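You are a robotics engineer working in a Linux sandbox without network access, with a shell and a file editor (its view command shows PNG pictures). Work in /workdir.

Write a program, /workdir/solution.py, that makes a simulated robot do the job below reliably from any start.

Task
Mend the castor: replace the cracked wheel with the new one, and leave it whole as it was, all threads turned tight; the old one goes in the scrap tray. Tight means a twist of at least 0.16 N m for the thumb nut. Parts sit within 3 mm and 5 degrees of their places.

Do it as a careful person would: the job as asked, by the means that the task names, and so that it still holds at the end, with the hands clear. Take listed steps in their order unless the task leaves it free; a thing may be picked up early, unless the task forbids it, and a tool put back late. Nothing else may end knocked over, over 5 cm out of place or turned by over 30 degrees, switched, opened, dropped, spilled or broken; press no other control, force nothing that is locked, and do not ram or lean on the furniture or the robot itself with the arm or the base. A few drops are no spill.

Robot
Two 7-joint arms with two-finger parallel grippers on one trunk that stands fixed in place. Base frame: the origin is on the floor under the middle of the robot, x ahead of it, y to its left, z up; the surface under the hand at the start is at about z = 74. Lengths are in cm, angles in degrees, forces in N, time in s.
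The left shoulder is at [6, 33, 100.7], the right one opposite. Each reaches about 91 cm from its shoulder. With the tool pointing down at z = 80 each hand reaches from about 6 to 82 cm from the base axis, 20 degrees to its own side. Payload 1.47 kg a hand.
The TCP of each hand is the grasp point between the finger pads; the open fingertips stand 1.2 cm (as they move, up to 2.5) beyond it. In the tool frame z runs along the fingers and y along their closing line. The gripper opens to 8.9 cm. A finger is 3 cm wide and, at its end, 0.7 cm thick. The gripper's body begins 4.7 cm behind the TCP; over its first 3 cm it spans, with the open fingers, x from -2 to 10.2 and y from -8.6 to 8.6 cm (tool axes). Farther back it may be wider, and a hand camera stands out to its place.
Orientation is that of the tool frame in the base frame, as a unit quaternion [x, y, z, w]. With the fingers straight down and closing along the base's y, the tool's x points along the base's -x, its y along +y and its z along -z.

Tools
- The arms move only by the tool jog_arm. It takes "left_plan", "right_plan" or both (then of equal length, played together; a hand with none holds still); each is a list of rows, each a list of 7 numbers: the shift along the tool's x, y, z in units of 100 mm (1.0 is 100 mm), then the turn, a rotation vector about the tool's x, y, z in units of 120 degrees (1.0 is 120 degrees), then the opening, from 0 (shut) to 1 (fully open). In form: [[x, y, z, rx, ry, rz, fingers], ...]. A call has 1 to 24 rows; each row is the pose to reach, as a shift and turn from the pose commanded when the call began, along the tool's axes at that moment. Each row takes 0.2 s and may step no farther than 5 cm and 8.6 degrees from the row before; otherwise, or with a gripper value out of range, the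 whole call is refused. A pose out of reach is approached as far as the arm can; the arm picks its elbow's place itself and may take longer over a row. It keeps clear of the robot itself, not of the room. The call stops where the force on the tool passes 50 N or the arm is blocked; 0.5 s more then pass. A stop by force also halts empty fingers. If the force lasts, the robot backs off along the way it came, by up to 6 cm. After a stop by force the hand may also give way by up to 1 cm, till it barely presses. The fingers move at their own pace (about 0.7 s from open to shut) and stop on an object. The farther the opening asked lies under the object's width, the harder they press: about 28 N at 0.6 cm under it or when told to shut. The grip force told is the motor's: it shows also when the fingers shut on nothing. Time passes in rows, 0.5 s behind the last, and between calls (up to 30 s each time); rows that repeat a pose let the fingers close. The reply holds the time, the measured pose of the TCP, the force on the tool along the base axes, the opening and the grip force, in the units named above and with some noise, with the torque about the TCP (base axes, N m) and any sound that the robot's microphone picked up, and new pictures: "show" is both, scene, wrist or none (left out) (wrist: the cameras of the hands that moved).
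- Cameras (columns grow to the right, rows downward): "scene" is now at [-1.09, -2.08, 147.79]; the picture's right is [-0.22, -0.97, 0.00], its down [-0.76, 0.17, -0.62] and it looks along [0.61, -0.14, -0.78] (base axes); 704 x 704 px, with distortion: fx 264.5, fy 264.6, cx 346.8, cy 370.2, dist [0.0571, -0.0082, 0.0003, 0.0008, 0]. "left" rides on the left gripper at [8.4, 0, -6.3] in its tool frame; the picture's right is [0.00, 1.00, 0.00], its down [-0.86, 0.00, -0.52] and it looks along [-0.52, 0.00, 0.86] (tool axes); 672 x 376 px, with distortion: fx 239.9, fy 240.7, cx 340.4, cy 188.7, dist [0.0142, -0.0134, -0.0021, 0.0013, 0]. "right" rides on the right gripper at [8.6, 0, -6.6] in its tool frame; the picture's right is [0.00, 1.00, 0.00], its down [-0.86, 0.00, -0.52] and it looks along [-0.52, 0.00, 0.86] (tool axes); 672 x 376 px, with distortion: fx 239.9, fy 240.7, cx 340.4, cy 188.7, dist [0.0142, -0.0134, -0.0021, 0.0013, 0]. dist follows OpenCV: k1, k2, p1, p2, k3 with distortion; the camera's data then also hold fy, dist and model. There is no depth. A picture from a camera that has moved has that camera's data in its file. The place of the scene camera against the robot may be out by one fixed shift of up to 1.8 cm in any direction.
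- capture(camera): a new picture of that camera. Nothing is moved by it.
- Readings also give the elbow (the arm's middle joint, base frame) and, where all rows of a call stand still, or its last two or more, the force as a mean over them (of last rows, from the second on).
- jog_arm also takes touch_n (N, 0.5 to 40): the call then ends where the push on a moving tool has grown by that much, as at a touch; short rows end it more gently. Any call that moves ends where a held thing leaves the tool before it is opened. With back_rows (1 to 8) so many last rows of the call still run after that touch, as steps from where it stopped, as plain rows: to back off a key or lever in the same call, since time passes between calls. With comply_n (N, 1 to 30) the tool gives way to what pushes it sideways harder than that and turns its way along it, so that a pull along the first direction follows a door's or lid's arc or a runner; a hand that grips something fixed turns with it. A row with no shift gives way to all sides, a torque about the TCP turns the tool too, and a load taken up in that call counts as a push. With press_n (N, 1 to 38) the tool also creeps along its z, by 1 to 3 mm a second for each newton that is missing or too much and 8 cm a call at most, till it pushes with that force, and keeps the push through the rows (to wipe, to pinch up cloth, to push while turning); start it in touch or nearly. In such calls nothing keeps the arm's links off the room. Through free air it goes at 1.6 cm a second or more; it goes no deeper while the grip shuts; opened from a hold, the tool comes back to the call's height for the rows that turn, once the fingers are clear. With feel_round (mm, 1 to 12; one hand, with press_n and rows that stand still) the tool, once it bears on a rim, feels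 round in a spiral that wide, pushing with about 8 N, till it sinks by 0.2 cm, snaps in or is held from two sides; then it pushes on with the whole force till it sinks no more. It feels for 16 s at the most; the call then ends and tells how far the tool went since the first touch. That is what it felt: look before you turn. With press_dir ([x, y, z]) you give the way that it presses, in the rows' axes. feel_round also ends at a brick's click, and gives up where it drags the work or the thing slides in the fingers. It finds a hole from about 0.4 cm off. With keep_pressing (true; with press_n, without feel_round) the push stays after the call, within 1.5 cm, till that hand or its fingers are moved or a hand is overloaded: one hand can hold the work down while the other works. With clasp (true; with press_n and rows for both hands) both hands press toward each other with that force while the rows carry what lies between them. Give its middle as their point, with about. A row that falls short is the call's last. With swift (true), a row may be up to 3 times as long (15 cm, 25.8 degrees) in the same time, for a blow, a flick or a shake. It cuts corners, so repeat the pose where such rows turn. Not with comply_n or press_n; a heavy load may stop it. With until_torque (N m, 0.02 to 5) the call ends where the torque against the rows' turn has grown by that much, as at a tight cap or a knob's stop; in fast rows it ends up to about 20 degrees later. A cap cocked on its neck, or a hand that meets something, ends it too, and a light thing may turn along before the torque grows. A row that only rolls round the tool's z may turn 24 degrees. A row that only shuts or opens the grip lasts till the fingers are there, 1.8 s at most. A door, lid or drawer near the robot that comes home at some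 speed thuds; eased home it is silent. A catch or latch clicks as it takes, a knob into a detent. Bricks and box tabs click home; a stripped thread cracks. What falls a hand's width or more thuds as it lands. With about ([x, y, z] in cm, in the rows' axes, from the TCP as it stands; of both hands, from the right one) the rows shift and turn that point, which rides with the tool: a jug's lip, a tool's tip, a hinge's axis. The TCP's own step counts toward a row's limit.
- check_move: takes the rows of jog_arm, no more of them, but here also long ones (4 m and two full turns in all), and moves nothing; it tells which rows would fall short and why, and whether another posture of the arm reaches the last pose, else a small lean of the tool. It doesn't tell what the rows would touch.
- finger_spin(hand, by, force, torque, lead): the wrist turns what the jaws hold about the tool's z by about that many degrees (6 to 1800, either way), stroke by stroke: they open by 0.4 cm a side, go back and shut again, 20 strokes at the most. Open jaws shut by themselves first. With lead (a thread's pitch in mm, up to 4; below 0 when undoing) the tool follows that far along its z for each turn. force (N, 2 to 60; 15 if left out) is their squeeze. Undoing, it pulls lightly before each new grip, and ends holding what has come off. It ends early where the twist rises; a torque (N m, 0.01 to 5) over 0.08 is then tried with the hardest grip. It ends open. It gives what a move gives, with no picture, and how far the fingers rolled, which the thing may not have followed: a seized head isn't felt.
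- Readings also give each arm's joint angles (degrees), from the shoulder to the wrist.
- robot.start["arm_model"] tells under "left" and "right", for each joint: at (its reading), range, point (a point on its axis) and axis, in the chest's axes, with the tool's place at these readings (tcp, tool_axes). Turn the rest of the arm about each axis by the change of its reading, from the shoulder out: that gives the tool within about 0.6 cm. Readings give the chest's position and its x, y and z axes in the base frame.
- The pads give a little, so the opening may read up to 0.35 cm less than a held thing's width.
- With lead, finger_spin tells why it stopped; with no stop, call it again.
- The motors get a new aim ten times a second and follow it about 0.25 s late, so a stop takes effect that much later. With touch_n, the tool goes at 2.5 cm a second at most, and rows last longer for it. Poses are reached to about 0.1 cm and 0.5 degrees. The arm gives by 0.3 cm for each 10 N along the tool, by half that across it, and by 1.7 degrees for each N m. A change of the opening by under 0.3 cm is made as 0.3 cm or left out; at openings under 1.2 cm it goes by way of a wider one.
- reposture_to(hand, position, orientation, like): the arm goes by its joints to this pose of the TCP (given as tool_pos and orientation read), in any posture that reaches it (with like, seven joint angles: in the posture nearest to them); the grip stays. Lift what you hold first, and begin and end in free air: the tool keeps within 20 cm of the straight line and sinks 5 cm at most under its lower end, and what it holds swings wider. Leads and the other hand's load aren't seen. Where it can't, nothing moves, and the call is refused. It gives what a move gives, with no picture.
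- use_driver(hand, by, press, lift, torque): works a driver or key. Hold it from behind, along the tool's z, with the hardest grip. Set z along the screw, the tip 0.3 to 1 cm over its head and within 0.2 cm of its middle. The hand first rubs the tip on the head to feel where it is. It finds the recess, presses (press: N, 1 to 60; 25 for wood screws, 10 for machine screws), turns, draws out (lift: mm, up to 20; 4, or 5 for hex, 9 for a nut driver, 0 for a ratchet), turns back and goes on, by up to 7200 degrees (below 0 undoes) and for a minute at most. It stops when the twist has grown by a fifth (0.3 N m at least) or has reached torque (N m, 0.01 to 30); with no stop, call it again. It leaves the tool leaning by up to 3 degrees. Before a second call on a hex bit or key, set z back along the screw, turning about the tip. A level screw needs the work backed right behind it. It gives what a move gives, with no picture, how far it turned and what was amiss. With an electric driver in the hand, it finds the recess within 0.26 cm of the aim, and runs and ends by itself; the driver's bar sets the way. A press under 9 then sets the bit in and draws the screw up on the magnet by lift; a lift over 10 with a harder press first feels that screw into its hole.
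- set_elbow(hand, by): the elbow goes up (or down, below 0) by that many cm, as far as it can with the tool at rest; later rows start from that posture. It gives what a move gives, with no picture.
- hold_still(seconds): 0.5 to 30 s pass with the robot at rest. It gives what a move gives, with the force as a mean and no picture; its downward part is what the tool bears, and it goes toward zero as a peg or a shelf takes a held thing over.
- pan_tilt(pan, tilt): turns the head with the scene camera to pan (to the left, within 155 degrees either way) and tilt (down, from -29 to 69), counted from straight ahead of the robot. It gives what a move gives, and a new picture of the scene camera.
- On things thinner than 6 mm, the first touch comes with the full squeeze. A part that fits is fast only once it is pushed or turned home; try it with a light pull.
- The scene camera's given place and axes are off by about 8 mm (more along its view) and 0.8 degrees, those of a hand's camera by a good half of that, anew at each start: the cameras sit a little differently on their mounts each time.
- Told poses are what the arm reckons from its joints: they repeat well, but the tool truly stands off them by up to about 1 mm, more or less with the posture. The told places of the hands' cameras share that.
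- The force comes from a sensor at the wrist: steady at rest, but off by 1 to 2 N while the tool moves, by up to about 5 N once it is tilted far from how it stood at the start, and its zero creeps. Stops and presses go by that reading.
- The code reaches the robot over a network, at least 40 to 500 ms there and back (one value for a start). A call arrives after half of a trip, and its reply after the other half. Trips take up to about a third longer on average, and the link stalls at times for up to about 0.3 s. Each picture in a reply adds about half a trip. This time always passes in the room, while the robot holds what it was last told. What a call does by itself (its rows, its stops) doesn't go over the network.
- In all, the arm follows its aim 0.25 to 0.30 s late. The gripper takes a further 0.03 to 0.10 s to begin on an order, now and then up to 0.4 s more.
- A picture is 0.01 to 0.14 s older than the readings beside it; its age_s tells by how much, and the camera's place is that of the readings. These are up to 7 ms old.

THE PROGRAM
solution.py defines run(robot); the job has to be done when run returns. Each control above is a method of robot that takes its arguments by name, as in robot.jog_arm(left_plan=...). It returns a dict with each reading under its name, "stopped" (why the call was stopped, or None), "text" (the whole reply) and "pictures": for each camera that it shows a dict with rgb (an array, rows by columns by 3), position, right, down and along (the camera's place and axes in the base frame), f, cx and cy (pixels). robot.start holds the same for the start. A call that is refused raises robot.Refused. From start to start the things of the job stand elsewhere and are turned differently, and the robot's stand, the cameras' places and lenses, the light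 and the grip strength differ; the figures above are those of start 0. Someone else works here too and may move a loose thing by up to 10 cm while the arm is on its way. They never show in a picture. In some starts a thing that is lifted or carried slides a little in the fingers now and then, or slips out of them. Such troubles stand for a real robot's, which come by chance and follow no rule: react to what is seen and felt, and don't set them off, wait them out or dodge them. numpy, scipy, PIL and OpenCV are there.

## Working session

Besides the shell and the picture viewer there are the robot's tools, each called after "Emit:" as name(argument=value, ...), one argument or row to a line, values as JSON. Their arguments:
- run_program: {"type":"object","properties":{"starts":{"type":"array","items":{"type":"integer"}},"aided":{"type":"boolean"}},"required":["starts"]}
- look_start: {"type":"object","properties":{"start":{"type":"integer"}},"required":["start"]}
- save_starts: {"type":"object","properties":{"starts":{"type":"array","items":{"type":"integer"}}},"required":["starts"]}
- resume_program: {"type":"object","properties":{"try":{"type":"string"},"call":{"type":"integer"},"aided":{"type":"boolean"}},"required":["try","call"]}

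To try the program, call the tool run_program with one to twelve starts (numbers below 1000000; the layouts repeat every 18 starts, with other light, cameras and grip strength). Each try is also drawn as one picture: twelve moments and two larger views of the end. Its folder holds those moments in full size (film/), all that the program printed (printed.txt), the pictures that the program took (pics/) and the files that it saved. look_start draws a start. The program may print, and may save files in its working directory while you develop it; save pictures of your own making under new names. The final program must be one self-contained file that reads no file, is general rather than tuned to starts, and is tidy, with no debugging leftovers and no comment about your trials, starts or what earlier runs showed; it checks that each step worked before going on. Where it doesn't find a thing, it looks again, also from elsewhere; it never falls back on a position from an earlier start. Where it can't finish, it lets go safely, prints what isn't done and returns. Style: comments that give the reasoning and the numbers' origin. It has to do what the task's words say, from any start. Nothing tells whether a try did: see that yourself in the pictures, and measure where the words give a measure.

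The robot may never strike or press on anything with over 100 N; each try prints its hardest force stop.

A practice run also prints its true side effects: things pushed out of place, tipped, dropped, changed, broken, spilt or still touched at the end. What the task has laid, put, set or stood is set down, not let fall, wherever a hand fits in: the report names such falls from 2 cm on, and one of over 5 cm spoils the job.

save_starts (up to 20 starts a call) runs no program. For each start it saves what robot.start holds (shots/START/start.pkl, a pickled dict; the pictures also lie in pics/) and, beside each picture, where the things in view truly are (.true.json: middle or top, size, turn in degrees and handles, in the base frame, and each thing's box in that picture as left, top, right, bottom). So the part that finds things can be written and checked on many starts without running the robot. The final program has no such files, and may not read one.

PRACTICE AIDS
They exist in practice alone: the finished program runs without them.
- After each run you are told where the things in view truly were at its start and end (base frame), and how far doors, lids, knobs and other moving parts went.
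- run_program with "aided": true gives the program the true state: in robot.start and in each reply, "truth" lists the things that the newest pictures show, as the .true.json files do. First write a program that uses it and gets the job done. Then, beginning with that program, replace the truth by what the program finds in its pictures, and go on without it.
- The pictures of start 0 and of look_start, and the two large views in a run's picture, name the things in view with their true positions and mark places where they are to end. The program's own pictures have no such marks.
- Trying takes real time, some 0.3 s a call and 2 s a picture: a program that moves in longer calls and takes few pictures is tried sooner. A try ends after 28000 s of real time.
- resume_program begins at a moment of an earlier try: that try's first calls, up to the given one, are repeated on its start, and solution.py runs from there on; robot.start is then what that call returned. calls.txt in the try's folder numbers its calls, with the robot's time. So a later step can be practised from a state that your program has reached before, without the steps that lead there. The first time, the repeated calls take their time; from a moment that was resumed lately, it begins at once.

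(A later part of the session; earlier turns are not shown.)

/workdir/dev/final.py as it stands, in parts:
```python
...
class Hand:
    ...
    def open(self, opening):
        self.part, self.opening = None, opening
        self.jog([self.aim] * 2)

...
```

```bash
cd /workdir && sed -n 420,900p solution.py
```

```text
def fit_tray(views, guess, widths):
    """The tray stands flat, so only its place and turn are fitted."""
    def pose(x):
        return Pose(guess.at + [x[0], x[1], 0], turn(UP, x[2]) * guess.rot)

    x, share = fit(views, lambda x: [(TRAY, pose(x))], np.zeros(3), [3, 3, 10], widths)
    return pose(x), share


def shows_bore(view, at):
    """Whether the cap that stands there is upside down: its bore is under half as bright."""
    points = at + CAP.half * UP + np.vstack([np.zeros(3), circle(0.75, 0, 8)])
    light = view.colours(view.project(points))[:, 0]
    return light[0] < 0.7 * np.median(light[1:])


def spot_blobs(view, part):
    """Patches of a small part's colour, each as a ray and the distance at which the
    part would look that large."""
    mask = (part.shape.hue(view.rgb) > 1).astype(np.uint8)
    mask = cv2.morphologyEx(mask, cv2.MORPH_OPEN, np.ones((2, 2)))
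    area = 2.2 * part.radius * (part.radius + part.half)  # Its outline, seen aslant.
    blobs = []
    for contour in cv2.findContours(mask, cv2.RETR_EXTERNAL, cv2.CHAIN_APPROX_NONE)[0]:
        hull = cv2.convexHull(contour)
        moments = cv2.moments(hull)
        if moments["m00"] >= 4:
            ray = view.ray(np.array([moments["m10"], moments["m01"]]) / moments["m00"] - 0.5)
            pixels = moments["m00"] + cv2.arcLength(hull, True) / 2
            slant = ray @ view.axes[:, 2]
            blobs.append((ray, view.focal[0] * np.sqrt(area / (pixels * slant ** 3))))
    return blobs


def cross_blobs(views, part):
    """The points where such rays of two views meet, at about the right distance."""
    a, b = views
    points = []
    for (ray_a, size_a), (ray_b, size_b) in product(spot_blobs(a, part), spot_blobs(b, part)):
        ranges = np.linalg.lstsq(np.column_stack([ray_a, -ray_b]), b.at - a.at, rcond=None)[0]
        ends = np.array([a.at + ranges[0] * ray_a, b.at + ranges[1] * ray_b])
        # A half-hidden patch has its middle off by some mm and looks too far away.
        if np.linalg.norm(ends[0] - ends[1]) < 0.8 and all(abs(ranges / [size_a, size_b] - 1) < 0.45):
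            points.append(ends.mean(0))
    return points


# -------------------------------------------------------------------------- hands

FULL_OPEN = 8.88
DOWN = Rotation.from_quat([0, 1, 0, 0])
ROLL = 90.0          # The usual turn of the hand against its arm; the wrist stops at 5 and 355.
LEANS = (-60, 30)    # Beyond these the wrist, or the camera's side, would meet the table.
REACH = (28, 69)     # From the shoulder, seen from above, with the fingers straight down.
FAR = 66             # From here on the arm is nearly stretched.


def tip_length(opening):
    """How far the fingertips stand beyond the TCP, as felt on the table."""
    return float(np.interp(opening, [2.1, 3.6, 5.0, 7.0, 8.9], [2.5, 2.45, 2.3, 1.88, 1.2]))


def between(a, b, share):
    """The pose that share of the way from a to b."""
    return Pose(a.at + share * (b.at - a.at),
                a.rot * Rotation.from_rotvec(share * (a.rot.inv() * b.rot).as_rotvec()))


def hold_of(tool, pose):
    """How a part sits between the pads: its middle's x and z in tool axes, and its
    swing, which is the lean that the tool needs for the part to be upright."""
    back = tool.rot.inv()
    (x, _, z), axis = back.apply(pose.at - tool.at), back.apply(pose.axis)
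    by_its_ends = abs(axis[1]) > 0.7
    return np.array([x, z, 90 if by_its_ends else np.degrees(np.arctan2(-axis[0], -axis[2]))])


def leftover(hold):
    """How far from upright a part so held stays when the tool leans all it can."""
    return abs(hold[2] - np.clip(hold[2], *LEANS))


def held_pose(tool, hold):
    """The reverse of hold_of."""
    return Pose(tool.place(np.array([hold[0], 0, hold[1]])), tool.rot * turn([0, 1, 0], hold[2] + 180))


class Hand:
    """One arm with its gripper and camera, moved to poses in the base frame."""

    def __init__(self, robot, name):
        start = robot.start
        self.robot, self.name = robot, name
        self.side = 1 if name == "left" else -1
        self.shoulder = np.add(start["chest position"], start["arm_model"][name]["point"][0])
        self.part = self.hold = None  # What it holds, and how.
        self.read(start)
        self.aim, self.opening = self.pose, self.width
        view = View(self.pictures[name])
        self.mount = np.append(view.told_axes.inv().apply(view.at - self.pose.at), np.zeros(3))

    def read(self, reply):
        self.pose = Pose(np.array(reply[self.name + "_tool_pos"], float),
                         Rotation.from_quat(reply[self.name + "_orientation"]))
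        self.force = np.array(reply[self.name + "_contact_force"], float)
        self.width = reply[self.name + "_gripper_width"]
        self.joints = reply[self.name + "_joint angles"]
        self.text, self.pictures = reply["text"], reply.get("pictures")

    def look(self):
        """A picture at rest.  The camera is placed from the TCP, as its told place has
        an offset of its own."""
        self.jog([self.aim], show="wrist")
        return View(self.pictures[self.name], self.pose.at, self.mount)

    @property
    def carried(self):
        return held_pose(self.pose, self.hold)

    @property
    def overhang(self):
        """How far the held part reaches below its middle, when as upright as can be."""
        tilt = np.radians(leftover(self.hold))
        return self.part.half * abs(np.cos(tilt)) + self.part.radius * np.sin(tilt)

    @property
    def has_lost(self):
        """The pads give by 0.35 cm at most, so fingers shut well beyond that are empty."""
        return self.part is not None and self.width < self.part.width - 0.6

    @property
    def twisted(self):
        """A far lean can bend the wrist through straight, and then it runs into its stops."""
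        return self.joints[5] < 0 or abs(self.joints[4]) > 120

    def bearing(self, point):
        return heading(point - self.shoulder)

    def facing(self, point, roll=ROLL, lean=0.0):
        """Fingers down at this point, turned by roll against the arm (at 0 the camera is
        on the shoulder's side), and leaning so as to lower the camera's side."""
        return turn(UP, self.bearing(point) + self.side * roll) * turn([0, -1, 0], lean) * DOWN

    def roll(self, pose):
        return self.side * (heading(pose.rot.apply([0, 1, 0])) - 90 - self.bearing(pose.at)) % 360

    def reaches(self, pose):
        """From arm_model: the wrist's middle is 24.7 behind the TCP and 7.6 nearer the
        shoulder.  The arm is stretched when that is 64.3 from the shoulder, and folded at 20."""
        arm = pose.at - 24.7 * pose.axis - self.shoulder
        outward = unit(arm - (arm @ pose.axis) * pose.axis)
        return 20 < np.linalg.norm(arm - 7.6 * outward) < 64.0

    def within_reach(self, point):
        """The nearest point that the arm reaches with the fingers straight down."""
        middle = at_height(self.shoulder, point[2])
        return middle + unit(point - middle) * np.clip(apart(point, middle), *REACH)

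    def jog(self, poses, **how):
        """Run through these poses in one call.  Tells whether it was stopped."""
        first, last, back = self.aim, poses[-1], self.aim.rot.inv()
        rows = [[*back.apply(pose.at - first.at) / 10, *(back * pose.rot).as_rotvec(degrees=True) / 120,
                 min(1.0, self.opening / FULL_OPEN)] for pose in poses]
        reply = self.robot.jog_arm(**{self.name + "_plan": np.array(rows).tolist()}, **how)
        self.read(reply)
        # Rows count from the commanded pose, which no reading tells, so it is tracked here.
        way = last.at - first.at
        if "on the row's line" in self.text and way @ way > 1e-6:
            self.aim = between(first, last, (self.pose.at - first.at) @ way / (way @ way))
        elif reply["stopped"] or "out of reach" in self.text:
            self.aim = self.pose
        elif np.linalg.norm(self.force) < 3:
            # Unloaded, the tool hunts by 0.5 mm round its aim: trust each reading a little.
            self.aim = between(last, self.pose, 0.3 if np.linalg.norm(last.at - self.pose.at) < 0.3 else 1)
        else:
            self.aim = last
        if self.has_lost:
            raise Snag(f"the {self.part.name} has left the fingers")
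        return bool(reply["stopped"])

    def follow(self, poses, **how):
        """Twenty rows of 8 degrees keep a call under half a turn, and within its limits."""
        return any(self.jog(piece, **how) for piece in np.array_split(poses, -(-len(poses) // 20)))

    def move(self, point, rot=None, via=(), speed=20.0, rest=1, **how):
        """Go to a pose in straight lines, at speed cm/s.  Tells whether the move was stopped."""
        goal = Pose(np.array(point, float), self.aim.rot if rot is None else rot)
        poses = []
        for first, last in zip([self.aim, *via], [*via, goal]):
            angle = np.degrees((first.rot.inv() * last.rot).magnitude())
            count = int(np.ceil(max(np.linalg.norm(last.at - first.at) / (0.2 * speed), angle / 8, 1)))
            poses += [between(first, last, k / count) for k in range(1, count + 1)]
        return self.follow(poses + [goal] * rest, **how)

    def go(self, point, rot=None, **how):
        """A move through free air, which has to arrive.  Falling short puts the aim right,
        so that is worth a second try."""
        for _ in range(2):
            if self.move(point, rot, **how):
                break
            if np.linalg.norm(self.pose.at - point) < 0.6:
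                return
        raise Snag(f"the {self.name} hand didn't get to {np.round(point)}")

    def roll_to(self, roll):
        """Turn on the spot, by the way that doesn't cross the wrist's stop."""
        wound = self.joints[6] + 180
        angle = roll - wound - ((self.roll(self.aim) - wound + 180) % 360 - 180)
        steps = np.linspace(0, self.side * angle, int(abs(angle) / 8) + 2)[1:]
        self.follow([Pose(self.aim.at, turn(UP, step) * self.aim.rot) for step in steps])

    def touch(self, shift, newtons=3.0, speed=1.0):
        """Move by shift, ending at a touch; tells whether there was one.  A stop comes
        0.25 s late, which at 1 cm/s adds 6 N."""
        return self.move(self.aim.at + shift, speed=speed, touch_n=newtons)

    def press(self, newtons, **how):
        """Push straight down with this force for a second, then take the push off.
        Out at the castor the arm gives by 0.75 cm for each 10 N."""
        rot = self.aim.rot
        self.jog([self.aim] * 5, press_n=newtons, press_dir=rot.inv().apply(-UP).tolist(), **how)
        self.aim = Pose(self.pose.at - 0.075 * self.force[2] * UP, rot)
        self.move(self.pose.at)

    def open(self, opening):
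        self.part, self.opening = None, opening
        self.jog([self.aim] * 2)

    def grip(self, part, pose):
        """Shut the fingers on a part; its width tells whether it is there."""
        self.opening = 0.0
        self.jog([self.aim] * 3)
        if abs(self.width - part.width) > 0.35:
            raise Snag(f"the fingers shut to {self.width} cm, not on the {part.name}")
        self.part, self.hold = part, hold_of(self.pose, pose)

    def spin(self, degrees, **how):
        """Turn the nut with the wrist, following its thread."""
        self.read(self.robot.finger_spin(hand=self.name, by=degrees, force=20,
                                         lead=PITCH if degrees > 0 else -PITCH, **how))
        self.aim, self.opening = self.pose, self.width

    def check_hold(self, fresh=False):
        """See how the part sits in the fingers, and tell whether it shows there.  One camera
        is a poor judge of depth, so the likely change is tried first: in a fresh grip the
        part is off to the side if at all, and a carried one slides with its weight."""
        view, shape = self.look(), self.part.held_shape
        down = self.pose.rot.inv().apply(-UP)
        changes = np.array([[down[0], down[2], 0], [down[2], -down[0], 0], [0, 0, 1]])

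        def refit(spread):
            x, share = fit([view], lambda x: [(shape, held_pose(self.pose, self.hold + x @ changes))],
                           np.zeros(3), spread, (16, 8, 4, 2))
            return self.hold + x @ changes, share

        hold, share = refit([0.01, 0.5, 0.5] if fresh else [0.5, 0.01, 0.5])
        if share < 0.7:  # A poor match: it may have swung round between the pads.
            other, better = refit([0.5, 0.5, 8])
            if better > max(0.6, share + 0.15):
                hold, share = other, better
        if share > 0.4:
            self.hold = hold
        return share > 0.4


# ------------------------------------------------------------------------ the job

WHEELS = (OLD, NEW)
BUILD_ORDER = (NEW, COLLAR, NUT, CAP)
TIGHT = 0.25       # N m; half as much again as asked, for the wrist sensor's noise.
NUT_TRAVEL = 0.9   # From where its thread begins to where it is tight: six turns.
SUNK = -0.75       # Without the spacer the wheel sits 1.2 low; pictures err by up to 0.3.
HOVER = 15.5       # Over the table, the TCP's height at which open fingers clear the cap by 1 cm,
TRAVEL = 18.8      # and that at which a held wheel clears the axle by as much.


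class Job:
    """What is known of the work.  Each step is chosen afresh from that, so a part that
    slips or is moved is simply found again and its step redone."""

    def __init__(self, robot):
        self.robot = robot
        self.hands = [Hand(robot, "left"), Hand(robot, "right")]
        self.table = TABLE
        self.head_view, self.head_shift = None, np.zeros(3)
        self.axle = self.stand = self.worker = self.tray = None
        self.place = {}      # The last known pose of each part that no hand holds.
        self.unsure = set()  # Parts that may have left that place.
        self.fallen = set()  # Parts that got there by slipping from the fingers.
        self.fast = set()    # Parts that are screwed or pushed home again.
        self.tried = {}      # For each part, the tool's poses that haven't got it.
        self.blocked = []    # Places where a part couldn't be set down.
        self.trouble = None  # The latest snag.

    # ---- what is known

    def level(self, point, height):
        """The point at this height over the table."""
        return at_height(point, self.table + height)

    def seat(self, part):
        return Pose(self.level(self.axle, part.seat))

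    def on_axle(self, pose):
        return apart(pose.at, self.axle) < 0.6 and pose.at[2] > self.table + 4

    @property
    def stack(self):
        """The parts on the axle, from the bottom up."""
        return sorted((part for part, pose in self.place.items() if self.on_axle(pose)),
                      key=lambda part: self.place[part].at[2])

    @property
    def strays(self):
        """Parts that have fallen where the castor's wheel is, or will be, in the way: within
        its radius and a finger's width.  The uppermost comes first."""
        near = [part for part, pose in self.place.items()
                if not self.on_axle(pose) and apart(pose.at, self.axle) < 10.5]
        return sorted(near, key=lambda part: -self.place[part].at[2])

    def gap_under(self, part):
        return self.place[part].at[2] - self.seat(part).at[2]

    @property
    def in_order(self):
        """Whether the axle holds the beginning of the mended stack, each part at its height
        and the right way up."""
        stack = self.stack
        return tuple(stack) == BUILD_ORDER[:len(stack)] and all(
            SUNK < self.gap_under(part) < 0.5 + NUT_TRAVEL * (part is NUT) and self.place[part].tilt < 90
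            for part in stack)

    @property
    def scrapped(self):
        """Flat on the tray's floor the wheel has 1.7 cm of play to each side.  It has to be
        set down there, so if it has fallen in it is taken up again."""
        pose = self.place.get(OLD)
        return bool(pose and self.tray and OLD not in self.fallen and apart(pose.at, self.tray.at) < 3
                    and pose.tilt < 5 and pose.at[2] < self.table + TRAY_FLOOR + OLD.half + 0.6)

    def nearer(self, point):
        return min(self.hands, key=lambda hand: apart(hand.shoulder, point))

    def hand_for(self, point, wished):
        """The wished hand, unless that is nearly stretched there and the other is nearer."""
        return min(self.hands,
                   key=lambda hand: max(apart(hand.shoulder, point), FAR) - 2 * (hand is wished))

    # ---- getting about

    def rise(self, hand):
        if hand.aim.at[2] < self.table + TRAVEL - 0.3:
            hand.go(self.level(hand.aim.at, TRAVEL), rest=0)

    def parking(self, hand):
        """Out to its own side, clear of the work and of the head's view."""
        point = self.level([54, 50 * hand.side], 32)
        return Pose(point, hand.facing(point))

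    def untwist(self, hand):
        """Go by the joints to the parking place, high up because such a way sags.  With the
        elbow right over the arm's line, no joint nears its stop later."""
        goal = self.parking(hand)
        hand.move(at_height(hand.aim.at, goal.at[2]))
        hand.read(self.robot.reposture_to(hand=hand.name, position=goal.at.tolist(),
                                          orientation=goal.rot.as_quat().tolist(),
                                          like=[-20, 10, 0, 90, 0, 80, ROLL - 180]))
        hand.aim = hand.pose

    def fly(self, hand, goal):
        """Go to a pose above the work, passing over everything on the table.  A long turn
        is begun on the way and ended there, so that it goes the right way round."""
        if hand.twisted:
            self.untwist(hand)
        wound = hand.joints[6] + 180
        angle = hand.roll(goal) - wound
        corners = []
        if apart(hand.aim.at, goal.at) > 4 or abs(angle) > 100:
            # A part that has just come off the axle is above everything as it is.
            if not (hand.part and self.on_axle(hand.carried)):
                self.rise(hand)
            over = at_height(goal.at, max(goal.at[2], min(hand.aim.at[2], self.table + TRAVEL)))
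            if abs(angle) > 100:
                near = hand.within_reach(over)
                hand.go(near, hand.facing(near, wound + 70 * np.sign(angle)), rest=0)
                hand.roll_to(hand.roll(goal))
            if over[2] > goal.at[2] + 0.3:
                corners.append(Pose(over, goal.rot))
        hand.go(goal.at, goal.rot, via=corners)

    def park(self, hand):
        goal = self.parking(hand)
        if np.linalg.norm(hand.aim.at - goal.at) > 3:
            self.rise(hand)
            hand.opening = FULL_OPEN
            self.fly(hand, goal)
        if abs(hand.joints[2]) > 45:  # The elbow has drifted to the side.
            with suppress(self.robot.Refused):
                self.untwist(hand)

    def make_room(self, hand=None):
        """Park the empty hands, except this one."""
        for other in self.hands:
            if other is not hand and not other.part:
                self.park(other)

    def travel(self, hand, goal):
        """Only one hand is ever over the work."""
        self.make_room(hand)
        self.fly(hand, goal)

    def hover(self, hand, point, roll):
        """A picture from above a point, or from as near as the reach and the leaflet allow."""
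        if hand.opening < FULL_OPEN:
            self.rise(hand)
            hand.open(FULL_OPEN)
        height = TRAVEL if self.fallen & set(WHEELS) else HOVER  # A fallen wheel may stand up high.
        point = hand.within_reach(self.level([min(point[0], self.axle[0] + 8), point[1]], height))
        self.travel(hand, Pose(point, hand.facing(point, roll)))
        return hand.look()

    # ---- measuring the castor

    def overview(self, pan=0, tilt=50):
        """A picture of the whole table with the head, the arms out of its way."""
        self.make_room()
        picture = self.robot.pan_tilt(pan=pan, tilt=tilt)["pictures"]["scene"]
        self.head_view = View(picture, np.add(picture["position"], self.head_shift))

    def spot_castor(self, view, grid, doubt=0):
        """doubt: how much nearer or farther the camera may be than it is told to be."""
        top = self.table + OLD.seat + OLD.half
        pose = spot_wheel(view, [grid], top + np.arange(-doubt, doubt + 1), OLD)
        return pose.at if pose else None

    def calibrate(self, hand, views, spread):
        """Find the camera's true mount, and how far off the castor's place is, from views
        at several rolls: the mount's error turns with the hand, the castor doesn't."""
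        things = [(COVERED_WHEEL, self.seat(OLD)), *((part.shape, self.seat(part)) for part in (NUT, CAP))]

        def model(x):
            for view in views:
                view.set_mount(x[:6])
            return [(shape, Pose(pose.at + x[6:])) for shape, pose in things]

        # A hand's camera is off by about 0.5 cm and 0.5 degrees, and more along its view.
        x, share = fit(views, model, [*hand.mount, 0, 0, 0], [0.6, 0.6, 1, 0.6, 0.6, 0.6, *spread],
                       (20, 10, 5, 2.5, 2))
        if share < 0.5:
            raise Snag(f"the {hand.name} camera's views of the castor don't agree")
        hand.mount = x[:6]
        return x[6:]

    def feel_cap(self):
        """The height of the cap's top, felt with the shut fingers."""
        hand = self.worker
        above = self.level(self.axle, CAP.seat + CAP.half + tip_length(0) + 1.5)
        self.travel(hand, Pose(above, hand.facing(above)))
        hand.open(0.0)
        if not hand.touch(-2.5 * UP, speed=0.6):
            raise Snag("the fingers didn't meet the cap")
        return hand.pose.at[2] - tip_length(0)

    def measure_castor(self):
        """Place the axle to a fraction of a millimetre, and the table with it."""
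        for pan, tilt in ((0, 50), (20, 45), (-20, 45), (0, 35)):
            self.overview(pan, tilt)
            self.axle = rough = self.spot_castor(self.head_view, Grid((20, -70), (95, 70), 0.4))
            if rough is not None:
                break
        else:
            raise Snag("the castor isn't to be seen")
        # The nearer hand does the fine work; a tie goes to the left one.
        self.worker, helper = sorted(self.hands,
                                     key=lambda hand: apart(hand.shoulder, rough) - hand.side / 2)
        for roll in (ROLL, ROLL - 50, ROLL + 50):
            views = [self.hover(self.worker, rough - [3, 0, 0], roll)]
            closer = self.spot_castor(views[0], Grid(rough - 15, rough + 15, 0.25), doubt=2)
            if closer is not None:
                break
```

```bash
cd /workdir && sed -n 900,1210p solution.py
```

```text
                break
        else:
            raise Snag("the castor isn't where the head saw it")
        self.axle = closer
        views += [self.hover(self.worker, self.axle, roll) for roll in (170, 110, 50)]
        self.axle = self.axle + self.calibrate(self.worker, views, (1, 1, 0.3))
        # Pictures from one height can't tell the castor's height from the lens's; a touch can.
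        self.table = self.feel_cap() - CAP.seat - CAP.half
        self.axle = self.axle + self.calibrate(self.worker, views, (1, 1, 1e-4))
        more = [self.hover(helper, self.axle, roll) for roll in (40, 80, 120)]
        self.calibrate(helper, more, (0.02, 0.02, 1e-4))
        self.stand = spot_stand(views + more, self.level(self.axle, 0))
        self.head_shift = at_height(self.axle - rough, 0)
        self.place = {part: self.seat(part) for part in (OLD, COLLAR, NUT, CAP)}

    # ---- finding loose things

    def plausible(self, point):
        """Over the table's free part, short of the leaflet with its drawings of the parts."""
        return (12 < point[0] < self.axle[0] + 16 and abs(point[1] - self.axle[1]) < 70
                and -1 < point[2] - self.table < 16)

    def spot(self, view, part, near, within):
        """Rough poses of a part in one view, the nearest first."""
        poses = []
        if part in WHEELS:
            grid = Grid(near - within, near + within, 0.25 + within / 400)
            tops = np.linspace(2 * part.half, part.seat + part.half, 4)  # From lying to fitted.
            poses.append(spot_wheel(view, [grid], self.table + tops, part))
            # One that has fallen may hang aslant, with the axle between its spokes.  A ring
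            # looks the same tilted toward the camera or away, so each way gives a pose.
            for way in circle(1, 0, 16) if part in self.fallen else ():
                grids = [Grid(self.axle - 12, self.axle + 12, 0.3, turn(way, tilt))
                         for tilt in (20, 35, 50)]
                poses.append(spot_wheel(view, grids, self.table + np.linspace(7, AXLE_TOP + 2, 5), part))
        else:
            for ray, distance in spot_blobs(view, part):
                # Its size has to suit some height between the table and the axle's end.
                low, high = (self.table + np.array([part.half, 13]) - view.at[2]) / min(ray[2], -0.1)
                if 0.6 * high < distance < 1.7 * low:
                    distance = low if distance > 0.8 * low else max(distance, high)
                    poses.append(Pose(view.at + ray * distance))
        return sorted((pose for pose in poses
                       if pose and self.plausible(pose.at) and apart(pose.at, near) < within),
                      key=lambda pose: apart(pose.at, near))

    def likelihood(self, view, part, pose):
        """A bonus on a fit's share, as a small part's outline is much the same in several
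        poses.  It can't be inside the table, and most likely stands on it or on the axle."""
        if part in WHEELS:
            return 0.0
        gap = pose.place(part.shape.corners)[:, 2].min() - self.table
        stands = abs(gap) < 0.2 or (self.on_axle(pose) and pose.tilt < 8)
        wrong_way_up = (part is CAP and abs(pose.axis[2]) > 0.9
                        and shows_bore(view, pose.at) != (pose.tilt > 90))
        return 0.1 * stands + 0.03 * (pose.tilt < 8) - (gap < -0.3) - wrong_way_up

    def measure(self, views, part, near):
        """A part's pose from two views, or None."""
        if part in WHEELS:
            rough = self.spot(views[-1], part, near, 14)
            if part in self.strays:  # Its last pose is the best start for one that hangs aslant.
                rough.append(self.place[part])
            # With its lean held, the fit isn't drawn to the inner edge of the shiny rim.
            starts = list(product(rough, (10, 1e-3)))
        else:
            starts = [(Pose(at, rot), 10) for at in cross_blobs(views, part) if self.plausible(at)
                      for rot in part.lies]
        fits = [fit_pose(views, part.shape, start, (1, 1, 1), lean) for start, lean in starts]
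        pose, share = max(fits, key=lambda pair: pair[1] + self.likelihood(views[-1], part, pair[0]),
                          default=(None, 0))
        if share < 0.45:
            return None
        # Only the cap shows which way up it is.  The others lie as they did, or else upright.
        if part is not CAP and pose.axis @ (self.place.get(part, Pose(near)).axis + 0.3 * UP) < 0:
            pose = Pose(pose.at, pose.rot * DOWN)
        if 8 < pose.tilt < 172:
            return pose
        # The axle and the table tell a flat part's pose better than the pictures do.
        flat = Rotation.identity() if pose.tilt < 90 else DOWN
        if self.on_axle(pose):
            return Pose(at_height(self.axle, pose.at[2]), flat)
        if abs(pose.at[2] - self.table - part.half) < 0.25:
            pose = Pose(self.level(pose.at, part.half), flat)
            return fit_pose(views, part.shape, pose, (1, 1, 1e-4), 1e-3)[0]
        return pose

    def locate(self, hand, part, guess):
        """Look for a part within 22 cm of a guess, which is about what the camera takes in,
        from up to three sides.  A roll of 55 degrees moves the lens by 8 cm for a second view."""
        for roll in (ROLL - 55, ROLL + 35, ROLL + 125):
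            view = self.hover(hand, guess, roll)
            for rough in self.spot(view, part, guess, 22)[:1]:
                first = view if apart(rough.at, guess) < 4 else self.hover(hand, rough.at, roll)
                pose = self.measure([first, self.hover(hand, rough.at, roll + 55)], part, rough.at)
                if pose:
                    return pose
        return None

    def guesses(self, part):
        """Where it last was; where the head sees it; then the table, bit by bit."""
        if part in self.place:
            yield self.place[part].at
        self.overview()
        for rough in self.spot(self.head_view, part, self.axle, 70)[:3]:
            yield rough.at
        for step in ((0, 0), (-22, 0), (0, 24), (0, -24), (-24, 32), (-24, -32)):
            yield self.axle + [*step, 0]

    def find(self, part, wished):
        """Measure where a part is, with the wished hand if that reaches it.  Gives the
        hand that was used, whose errors then cancel in the grip."""
        for guess in self.guesses(part):
            hand = self.hand_for(guess, wished)
            pose = self.locate(hand, part, guess)
            if pose:
                self.place[part] = pose
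                self.unsure.discard(part)
                return hand
        if part in WHEELS or not self.stack:
            raise Lost(f"the {part.name} is nowhere to be seen")
        self.place[part] = Pose(self.level(self.axle, part.half))
        self.unsure.discard(part)
        raise Snag(f"the {part.name} must have fallen through the wheel's spokes")

    def spot_tray(self):
        """The tray's rough pose, as the head sees it."""
        grid = Grid((15, -75), (self.axle[0] + 30, 75), 0.4)
        for pan in (-25, 25, 0):
            guess, cover = spot_tray(self.head_view, grid, self.table)
            if cover > 0.3:  # With the wheel in it, half of it is still red.
                return fit_tray([self.head_view], guess, (6, 3, 2))[0]
            self.overview(pan)
        raise Snag("the tray isn't to be seen")

    def find_tray(self):
        """Measure the tray with an empty hand: a held wheel fills the camera's view."""
        at = self.spot_tray().at
        hand = self.nearer(at)
        views = [self.hover(hand, at, roll) for roll in (ROLL - 55, ROLL)]
        guess, _ = spot_tray(views[-1], Grid(at - 30, at + 30, 0.4), self.table)
        tray, share = fit_tray(views, guess, (24, 12, 6, 3))
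        if share < 0.2 or apart(tray.at, at) > 3:
            raise Snag("the tray isn't where the head saw it")
        self.tray = tray

    def free_spot(self, holder, wish, taker):
        """The bare place nearest to a wish that both these hands reach, with room for the
        held part and the fingers.  A hand that leans far needs 9 cm more for its wrist."""
        part = holder.part
        needed = part.radius + 4.5 + 10 * abs(np.sin(np.radians(np.clip(holder.hold[2], *LEANS))))
        grid = Grid(self.axle - [45, 45, 0], self.axle + [5, 45, 0], 0.5)
        free = bare(self.head_view.plan(grid, self.table))
        free &= grid.away(self.axle) > (10 if part in WHEELS else 13)  # Room for the hand's body.
        for other, pose in self.place.items():
            free &= grid.away(pose.at) > other.radius
        for point in self.blocked:
            free &= grid.away(point) > 1
        room = grid.cell * cv2.distanceTransform(np.pad(free, 1).astype(np.uint8), cv2.DIST_L2, 5)
        cost = grid.away(wish) + 10 * np.maximum(0, needed - room[1:-1, 1:-1])
        for hand in (holder, taker):  # Well inside the reach, so that it can be looked at too.
            cost += 10 * np.maximum(0, np.abs(grid.away(hand.shoulder) - 48) - 14)
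        return grid.best(-cost, self.table)[0]

    # ---- handling parts

    def obstacles(self, part):
        """Points on all that the hand has to keep clear of when it takes this part.
        A grip on the axle is always clear of the castor itself."""
        stacked = part in self.stack
        points = [np.zeros((0, 3)) if stacked else self.stand.place(STAND)]
        if self.tray:
            corners = self.tray.place(rounded_square(TRAY_HALF - 0.3, TRAY_RIM))
            sides = np.roll(corners, 1, 0) - corners
            points += [corners + share * sides for share in np.arange(0, 1, 0.1)]
        for other, pose in self.place.items():
            if other is not part and not (stacked and other in self.stack):
                radii = (other.radius, 5.6, 1.8) if other in WHEELS else (other.radius,)  # Tyre, rim, hub.
                points += [pose.place(circle(radius, z)) for radius in radii for z in (0, other.half)]
        return np.vstack(points)

    @staticmethod
    def clash(tool, part, obstacles):
        """How deep the deepest obstacle lies inside the hand.  The sizes are the gripper's
        told ones, with 0.2 cm to spare at the fingers and 0.7 cm at the body."""
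        x, y, z = tool.rot.inv().apply(obstacles - tool.at).T
        fingers = np.min([1.7 - abs(x), part.width / 2 + 2.2 - z.clip(max=0) * 0.8 - abs(y),
                          tip_length(part.width) + 0.1 - z], axis=0)
        body = np.min([6.8 - abs(x - 4.1), 9.3 - abs(y), -4 - z], axis=0)
        wrist = np.minimum(5 - np.hypot(x, y), -7 - z)
        return np.max([fingers, body, wrist], initial=0)

    def grip_pose(self, hand, part, roll, lean, aside):
        """The tool's pose with the lower corner of the fingertips just clear of what the
        part stands on.  The part is well inside the pads, which are 2.6 cm wide, and
        toward the corner that is the lower one now or when it is set down."""
        pose = self.place[part]
        rot = hand.facing(pose.at, roll, lean)
        on_face = abs(pose.axis[2]) > 0.7
        normal, tips = (pose.axis * np.sign(pose.axis[2]), part.tips) if on_face else (UP, CAP.tips)
        tips = max(tips, self.table + 0.15 - pose.at[2])  # It may be sunk in a gap at the table's edge.
        nx, _, nz = rot.inv().apply(normal)
        swing = np.clip(hold_of(Pose(pose.at, rot), pose)[2], *LEANS)
        x = 0 if part in self.stack else np.clip(swing / 120 - 1.5 * nx + aside, -0.7, 0.7)
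        z = tip_length(part.width) + (0.5 - 1.3 * abs(nx) - x * nx) / min(nz, -0.3)
        return Pose(pose.at + normal * (tips + 0.5) - rot.apply([x, 0, z]), rot)

    def way_out(self, part, tool):
        """From a grip back into free air: along the tool, but straight up if the axle goes
        through the part.  A tilted part hangs lower, so it is lifted higher."""
        pose = self.place[part]
        way = UP if apart(pose.at, self.axle) < part.radius else -tool.axis
        height = HOVER + 1.5 + part.radius * np.sin(np.radians(pose.tilt))
        return way * min((self.table + height - tool.at[2]) / way[2], 14)

    def plan_grip(self, hand, part, goal=None):
        """The plainest grip that the arm reaches, that keeps clear of the neighbours, that
        hasn't failed yet, and with which the part can be brought upright to the goal."""
        pose, obstacles = self.place[part], self.obstacles(part)
        rolls = range(30, 331, 15)
        if 8 < pose.tilt < 165:
            # The pads close square to its axis.  The cap, as long as wide, also goes by its ends.
            square = hand.side * (heading(pose.axis) - hand.bearing(pose.at))
            rolls = (square + np.arange(0, 360, 90 if part is CAP and pose.tilt > 80 else 180)) % 360
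        leans = [0] if part in self.stack else range(LEANS[0], LEANS[1] + 1, 5)

        def judge(roll, lean, aside):
            tool = self.grip_pose(hand, part, roll, lean, aside)
            hold, before = hold_of(tool, pose), tool.at + self.way_out(part, tool)
            fails = (not 25 < roll < 335) + sum(not hand.reaches(Pose(at, tool.rot))
                                                for at in (tool.at, before, self.level(before, TRAVEL)))
            again = sum(apart(tool.at, old.at) < 2 and (tool.rot.inv() * old.rot).magnitude() < 0.4
                        for old in self.tried.get(part, []))
            short = goal is not None and not self.can_carry(hand, hold, goal)
            shallow = max(0, hold[1] - tip_length(part.width))
            # Set down within 30 degrees of upright, a part settles on its foot.
            unrighted = max(0, leftover(hold) - 30)
            # The weights rank the wishes: reach, then clearance, then the goal, then plainness.
            return (1000 * fails + 200 * (self.clash(tool, part, obstacles) + shallow) + 100 * short
                    + 60 * again + 2 * unrighted + min(abs(hold[2]), 45) + 0.7 * abs(lean)
                    + 10 * abs(aside) + abs(roll - ROLL) / 20), tool

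        cost, tool = min((judge(*grip) for grip in product(rolls, leans, (0, -0.6, 0.6))),
                         key=lambda pair: pair[0])
        if cost > 1000:
            raise Snag(f"the {part.name} is out of reach")
        return tool

    def reach_for(self, hand, part, tool):
        """Bring the half-open fingers round a part, feeling their way.  Gives the way back."""
        way = self.way_out(part, tool)
        self.rise(hand)
        hand.opening = part.width + 1.8
        self.travel(hand, Pose(tool.at + way, tool.rot))
        if not hand.touch(tool.at + 2.5 * unit(way) - hand.aim.at, 4, speed=2.5):
            hand.touch(tool.at - hand.aim.at, speed=1.5)
        if np.linalg.norm(hand.pose.at - tool.at) > 0.45:
            raise Snag(f"the fingers met something on their way to the {part.name}")
        return way

    def pick(self, hand, part, goal=None):
        """Take a part from where it is known to be, and lift it clear."""
        pose = self.place[part]
        self.unsure.add(part)
        self.fast.discard(part)
        tool = self.plan_grip(hand, part, goal)
        self.tried.setdefault(part, []).append(tool)
        way_out = self.reach_for(hand, part, tool)
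        if part is NUT and self.on_axle(pose):
            pose = self.unscrew(hand)
        hand.grip(part, pose)
        del self.place[part], self.tried[part]
        self.unsure.discard(part)
        self.fallen.discard(part)
        if self.on_axle(pose):
            self.draw_off(hand)
        else:
            hand.check_hold(fresh=True)
            hand.go(hand.aim.at + unit(way_out), speed=5, rest=0)
            hand.go(hand.aim.at + way_out - unit(way_out), speed=10, rest=0)

    @staticmethod
    def carry_pose(hand, hold, point):
        """The tool's pose that has a part so held upright, or as nearly as can be, with its
        middle at point.  Leaning back toward the shoulder lengthens the reach."""
        lean = np.clip(hold[2], *LEANS)
        stretch = lean < -8 and apart(hand.shoulder, point) > FAR
        rot = hand.facing(point, 180 if stretch else ROLL, lean)
        return Pose(point - rot.apply([hold[0], 0, hold[1]]), rot)

    def can_carry(self, hand, hold, point):
        """Whether a part so held can be brought to a point.  For the axle it has to sit
        about square and in the middle, or a finger's corner would land first."""
        tool = self.carry_pose(hand, hold, point)
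        square = abs(hold[2]) < 12 and abs(hold[0]) < 1
        return ((square or apart(point, self.axle) > 1)
                and hand.reaches(Pose(self.level(tool.at, TRAVEL), tool.rot)))

    def carry(self, hand, point):
        """Bring the held part to a point in free air, and see how it sits by now."""
        self.travel(hand, self.carry_pose(hand, hand.hold, point))
        return hand.check_hold()

    def let_go(self, hand):
        """Open just enough to leave the part, and rise, slowly till the tips are past it."""
        part = hand.part
        self.place[part] = hand.carried
        hand.open(part.width + 1.8)
        hand.go(hand.aim.at + 2 * UP, speed=5, rest=0)
        self.rise(hand)
```

```bash
cd /workdir && sed -n 1210,1500p solution.py
```

```text
    def put_down(self, hand, spot):
        """Lower the held part onto the surface at spot, and let go once it bears.  The last
        4.5 cm are felt for: no loose thing here is taller, should one be moved there."""
        part = hand.part
        seen = self.carry(hand, spot + (4.5 + hand.overhang) * UP)
        tool = self.carry_pose(hand, hand.hold, spot + hand.overhang * UP)
        hand.go(at_height(tool.at, hand.aim.at[2]), tool.rot, rest=0)
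        # A leaning finger's corner may touch first, and an unseen part may have slid.
        slack = 0.6 + np.sin(np.radians(180 - tool.tilt)) + (not seen)
        if not hand.touch((tool.at[2] + slack + 0.4 - hand.aim.at[2]) * UP, 4, speed=2.5):
            hand.touch(-(slack + 1.4) * UP)
        if hand.pose.at[2] > tool.at[2] + slack:
            self.blocked.append(spot)
            raise Snag(f"something is in the way of the {part.name}")
        if hand.carried.tilt > 5 or not seen:
            self.unsure.add(part)
        self.let_go(hand)

    def put_away(self, hand):
        """Wheels go where both hands reach them; small parts beside that place."""
        if hand.part in WHEELS:
            wish, taker = [self.axle[0] - 22, 0], next(other for other in self.hands if other is not hand)
        else:
            wish, taker = self.axle + [-17, 12 * self.worker.side, 0], self.worker
        self.put_down(hand, self.free_spot(hand, wish, taker))

    def set_aside(self, part):
        hand = self.worker if part in self.stack else self.find(part, self.worker)
        self.pick(hand, part)
        self.put_away(hand)

    def fetch(self, part, hand, goal):
        """Get a part into this hand, held so that it can go to the goal.  Tells whether
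        it is; otherwise it has been laid where, and as, that hand can take it."""
        taker = self.worker
        if part not in self.stack:
            taker = self.find(part, hand)
            if (part in self.stack + self.strays or (part is OLD and self.scrapped)
                    or taker is not self.hand_for(self.place[part].at, hand)):
                return False
        self.pick(taker, part, goal if taker is hand else None)
        if taker is hand and self.can_carry(hand, hand.hold, goal):
            return True
        self.put_away(taker)
        return False

    # ---- stripping the axle

    def unscrew(self, hand):
        """Turn the nut off; gives its pose.  Its six turns take three calls or so."""
        hold = hold_of(hand.pose, self.place[NUT])
        for _ in range(7):
            hand.spin(-900)
            if "come off" in hand.text:
                return held_pose(hand.pose, hold)
        raise Snag("the nut doesn't come off")

    def slide_up(self, hand, gap):
        """Raise the held part till its underside is this far over the axle's end, easing any jam."""
        part = hand.part
        for _ in range(5):
            rest = self.table + AXLE_TOP + gap + part.half - hand.carried.at[2]
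            # The cap lets go at about 10 N.
            if not hand.touch(rest * UP, 20 if part is CAP else 10, speed=1 if part is CAP else 2.5):
                return
            # Give way to the sideways push, by about as much as it bends the arm.
            hand.move(hand.aim.at - 0.1 * UP + at_height(hand.force, 0) * 0.02)
        raise Snag(f"the {part.name} jams on the axle")

    def leave_spacer(self, hand):
        """The spacer may cling to the wheel's hub, hidden from the camera.  With the wheel just
        past the axle's end, a small step aside makes the axle strip it off.  The step is along
        the closing line, where the grip is stiff."""
        self.slide_up(hand, 0.4 * SPACER)
        hand.check_hold()
        self.slide_up(hand, 0.4 * SPACER)  # Makes up for any slide in the fingers.
        middle = hand.aim.at
        hand.touch(0.7 * hand.aim.rot.apply([0, 1, 0]), 8)
        hand.move(middle, speed=5, rest=0)

    def draw_off(self, hand):
        """Take the held part off the axle, so far that it is clear even if it has slid down
        to the fingertips."""
        part = hand.part
        if part in WHEELS:
            self.leave_spacer(hand)
        self.slide_up(hand, 0.2 + part.half - part.tips)

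    def scrap(self):
        """The cracked wheel goes into the tray, by way of the table if that takes both hands."""
        hand = self.nearer(self.spot_tray().at)
        if hand is self.worker or OLD not in self.stack:
            self.find_tray()
            goal = self.level(self.tray.at, TRAY_FLOOR)
        else:
            goal = None
        if not self.scrapped and self.fetch(OLD, hand, goal):
            self.put_down(hand, goal)
            self.unsure.add(OLD)
            self.find(OLD, hand)

    # ---- building up

    def thread_on(self, hand):
        """Slide the held part down the axle till it bears on what is below."""
        part = hand.part
        top = self.level(self.axle, AXLE_TOP + part.half)  # Resting on the axle's end.
        seen = self.carry(hand, self.level(top, TRAVEL - hand.hold[1]))
        for _ in range(4):
            if not (seen and self.can_carry(hand, hand.hold, top)):
                raise Snag(f"the {part.name} sits badly in the fingers")
            tool = self.carry_pose(hand, hand.hold, top + 0.6 * UP)
            hand.go(tool.at, tool.rot, speed=10, rest=2)
            hand.check_hold()
            tool = self.carry_pose(hand, hand.hold, top + 0.4 * UP)
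            hand.go(tool.at, tool.rot)
            if hand.touch(-0.95 * UP, speed=0.6):
                # Feeling round finds the hole from 3 mm; farther off it would tip the part.
                if hand.check_hold() and apart(hand.carried.at, self.axle) < 0.25:
                    hand.press(8, feel_round=2.5)
            if hand.check_hold() and hand.carried.at[2] < top[2] - 0.35:
                break
            hand.go(at_height(hand.aim.at, tool.at[2] + 0.6), speed=5)
            seen = hand.check_hold()
        else:
            raise Snag(f"the {part.name} doesn't find the axle")
        end = self.seat(part).at[2] + NUT_TRAVEL * (part is NUT)
        for _ in range(4):
            left = hand.carried.at[2] - end
            if left > 0.8:
                hand.touch((0.6 - left) * UP, 5, speed=2)
            hand.press(8)
            if hand.carried.at[2] < end + 0.3:
                return
        raise Snag(f"the {part.name} sticks on the axle")

    def screw_down(self, hand):
        """Turn the nut till it bites on the collar.  Both its faces look alike, but upside
        down it drops past the thread and then turns freely."""
        pose = self.place[NUT]
        dropped = self.gap_under(NUT) < 0.2
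        self.reach_for(hand, NUT, self.plan_grip(hand, NUT))
        self.unsure.add(NUT)
        for _ in range(1 if dropped else 4):
            hand.spin(900, torque=TIGHT)
            if "torque asked for" in hand.text and hand.width > NUT.width:
                self.find(NUT, hand)
                if NUT in self.stack and self.gap_under(NUT) < 0.3:
                    return
                raise Snag("the nut is stuck above the collar")
        if dropped:
            self.place[NUT] = Pose(pose.at, DOWN)
        raise Snag("the nut doesn't get tight")

    def snap_on(self, hand):
        """Push the cap home with the shut fingers, then try it with a light pull.  Push fits
        take 6 to 30 N, so the second push is over that."""
        self.unsure.add(CAP)
        for newtons in (22, 34):
            self.feel_cap()
            hand.press(newtons)
            self.reach_for(hand, CAP, self.plan_grip(hand, CAP))
            hand.grip(CAP, self.place[CAP])
            holds = hand.touch(0.6 * UP, speed=0.4)
            if not holds:
                hand.touch(-1.0 * UP, speed=0.6)
            self.let_go(hand)
            if holds:
                self.unsure.discard(CAP)
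                return
        raise Snag("the cap doesn't snap home")

    def fasten(self):
        """Make fast whatever sits loose on the axle."""
        for part in self.stack:
            if part in (NUT, CAP) and part not in self.fast:
                (self.screw_down if part is NUT else self.snap_on)(self.worker)
                self.fast.add(part)

    def put_on(self, part):
        """Bring a part onto the axle, and look where it has ended up."""
        hand = self.worker
        if self.fetch(part, hand, self.axle):
            self.thread_on(hand)
            self.unsure.add(part)
            self.let_go(hand)
            felt = self.gap_under(part)
            self.find(part, hand)
            if part is NEW and part in self.stack and max(felt, self.gap_under(part)) < SUNK:
                raise Lost("the spacer has left the axle")

    # ---- the course of the job

    def still_scrapped(self):
        """A last look with the head, in case someone has shifted the tray or the wheel."""
        tray = self.spot_tray()
        if any(apart(pose.at, tray.at) < 4 for pose in self.spot(self.head_view, OLD, tray.at, 14)):
            return True
        self.find_tray()
        self.find(OLD, self.nearer(tray.at))
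        return self.scrapped

    def step(self):
        """Do the next thing that is due.  Tells whether all is done."""
        if not self.place:
            self.measure_castor()
        self.overview()
        holders = [hand for hand in self.hands if hand.part]
        if holders:
            self.put_away(holders[0])
            return False
        for part in list(self.unsure):
            self.find(part, self.worker)
        stack, strays = self.stack, self.strays
        # A stray on top of the wheel is taken from there; else the wheel has to come off.
        loose = [part for part in strays if not stack or (
            self.place[part].at[2] > self.table + NEW.seat and len(self.tried.get(part, [])) < 3)]
        if loose:
            self.set_aside(loose[0])
        elif (strays or not self.in_order) and stack[-1] is not OLD:
            self.set_aside(stack[-1])
        elif not self.scrapped:
            self.scrap()
        elif len(self.stack) < len(BUILD_ORDER):
            self.fasten()
            self.put_on(BUILD_ORDER[len(self.stack)])
            if self.in_order:
                self.fasten()
        else:
            self.fasten()
            return self.still_scrapped()
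        return False

    def back_off(self):
        """After a snag: leave go of a part that is on the axle, and lift the hands clear."""
        for hand in self.hands:
            part = hand.part
            if part:
                pose = hand.carried
                threaded = self.on_axle(pose) and pose.at[2] - part.half < self.table + AXLE_TOP - 0.4
                if hand.has_lost:
                    self.fallen.add(part)
                if hand.has_lost or threaded:
                    self.place[part], hand.part = pose, None
                    self.unsure.add(part)
            if not hand.part:
                hand.open(min(hand.width + 1.8, FULL_OPEN))
            if hand.aim.at[2] < self.table + TRAVEL - 0.3:
                hand.touch(self.level(hand.aim.at, TRAVEL) - hand.aim.at, 15, speed=2.5)

    def undone(self):
        stack = self.stack if self.in_order else []
        return (["the cracked wheel isn't laid in the tray"] * (not self.scrapped)
                + [f"the {part.name} isn't fitted" for part in BUILD_ORDER
                   if part not in stack or (part in (NUT, CAP) and part not in self.fast)])

    def attempt(self, action, *details):
        """Do something and give its result; after a snag, get the hands clear instead."""
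        snags = (Snag, self.robot.Refused)
        try:
            return action(*details)
        except snags as snag:
            self.trouble = snag
            print(f"Setback: {snag}.")
            with suppress(*snags):
                self.back_off()
            return None

    def run(self):
        try:
            # The job takes about ten steps; the others are for redoing what goes wrong.
            done = any(self.attempt(self.step) for _ in range(36))
        except Lost as lost:
            done, self.trouble = False, lost
        why = self.trouble
        for hand in self.hands * 3:
            if hand.part:
                self.attempt(self.put_away, hand)
        self.attempt(self.make_room)
        if done:
            print("Done: the castor is mended and the cracked wheel is in the tray.")
        else:
            print(f"Not done ({why or 'too many steps'}):", "; ".join(self.undone()))


def run(robot):
    Job(robot).run()
```

```bash
cd /workdir && ls runs/039_start3008/pics | grep png | tail -60 | tr '\n' ' '; tail -40 runs/039_start3008/calls.txt | cut -c1-160
```

```text
086_right.png 095_scene.png 097_right.png 099_right.png 107_right.png 113_right.png 123_right.png 125_right.png 128_scene.png 129_scene.png 131_left.png 133_left.png 140_left.png 145_left.png 153_scene.png 155_right.png 157_right.png 163_right.png 169_right.png 171_right.png 174_right.png 183_right.png 186_right.png 189_scene.png 191_right.png 193_right.png 200_right.png 206_right.png 208_right.png 211_right.png 220_right.png 222_right.png 226_scene.png 228_right.png 230_right.png 237_right.png 246_scene.png 248_right.png 251_right.png 253_right.png 255_right.png 257_right.png 265_right.png 270_right.png 272_right.png 275_right.png 284_right.png 286_right.png 303_right.png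 305_right.png 308_scene.png 310_right.png 312_right.png 319_right.png 324_right.png 326_right.png 329_right.png 338_right.png 340_right.png 357_scene.png 286 841.9 s jog_arm
287 843.5 s jog_arm
288 844.3 s jog_arm
289 845.1 s jog_arm
290 847.1 s jog_arm
291 847.9 s jog_arm
292 849.9 s jog_arm
293 850.7 s jog_arm
294 852.2 s jog_arm
295 853.0 s jog_arm
296 854.1 s jog_arm
297 856.5 s jog_arm
298 857.3 s jog_arm
299 859.0 s jog_arm
300 860.0 s jog_arm
301 861.1 s jog_arm
302 862.1 s jog_arm
303 863.1 s jog_arm
304 864.5 s jog_arm
305 866.7 s jog_arm
306 867.5 s jog_arm
307 869.7 s jog_arm
308 870.5 s jog_arm
309 873.0 s jog_arm
310 874.6 s jog_arm
311 877.4 s jog_arm
312 878.6 s jog_arm
313 880.2 s jog_arm
314 881.2 s jog_arm
315 882.2 s jog_arm
316 883.2 s jog_arm
317 884.2 s jog_arm
318 886.8 s jog_arm
319 888.5 s jog_arm
320 889.9 s jog_arm
321 891.1 s jog_arm
322 892.1 s jog_arm
323 893.0 s jog_arm
324 896.0 s jog_arm
325 897.1 s pan_tilt
```

```bash
cd /workdir && python3 -c "
from PIL import Image, ImageDraw
names=['206_right','220_right','222_right','284_right','305_right','340_right']
W=Image.new('RGB',(672*2,376*3))
for i,n in enumerate(names):
    im=Image.open(f'runs/039_start3008/pics/{n}.png').convert('RGB')
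    ImageDraw.Draw(im).text((5,5),n,fill=(255,255,0))
    W.paste(im,((i%2)*672,(i//2)*376))
W.save('dev/m_3008.png')
"
```

```text
(no output)
```

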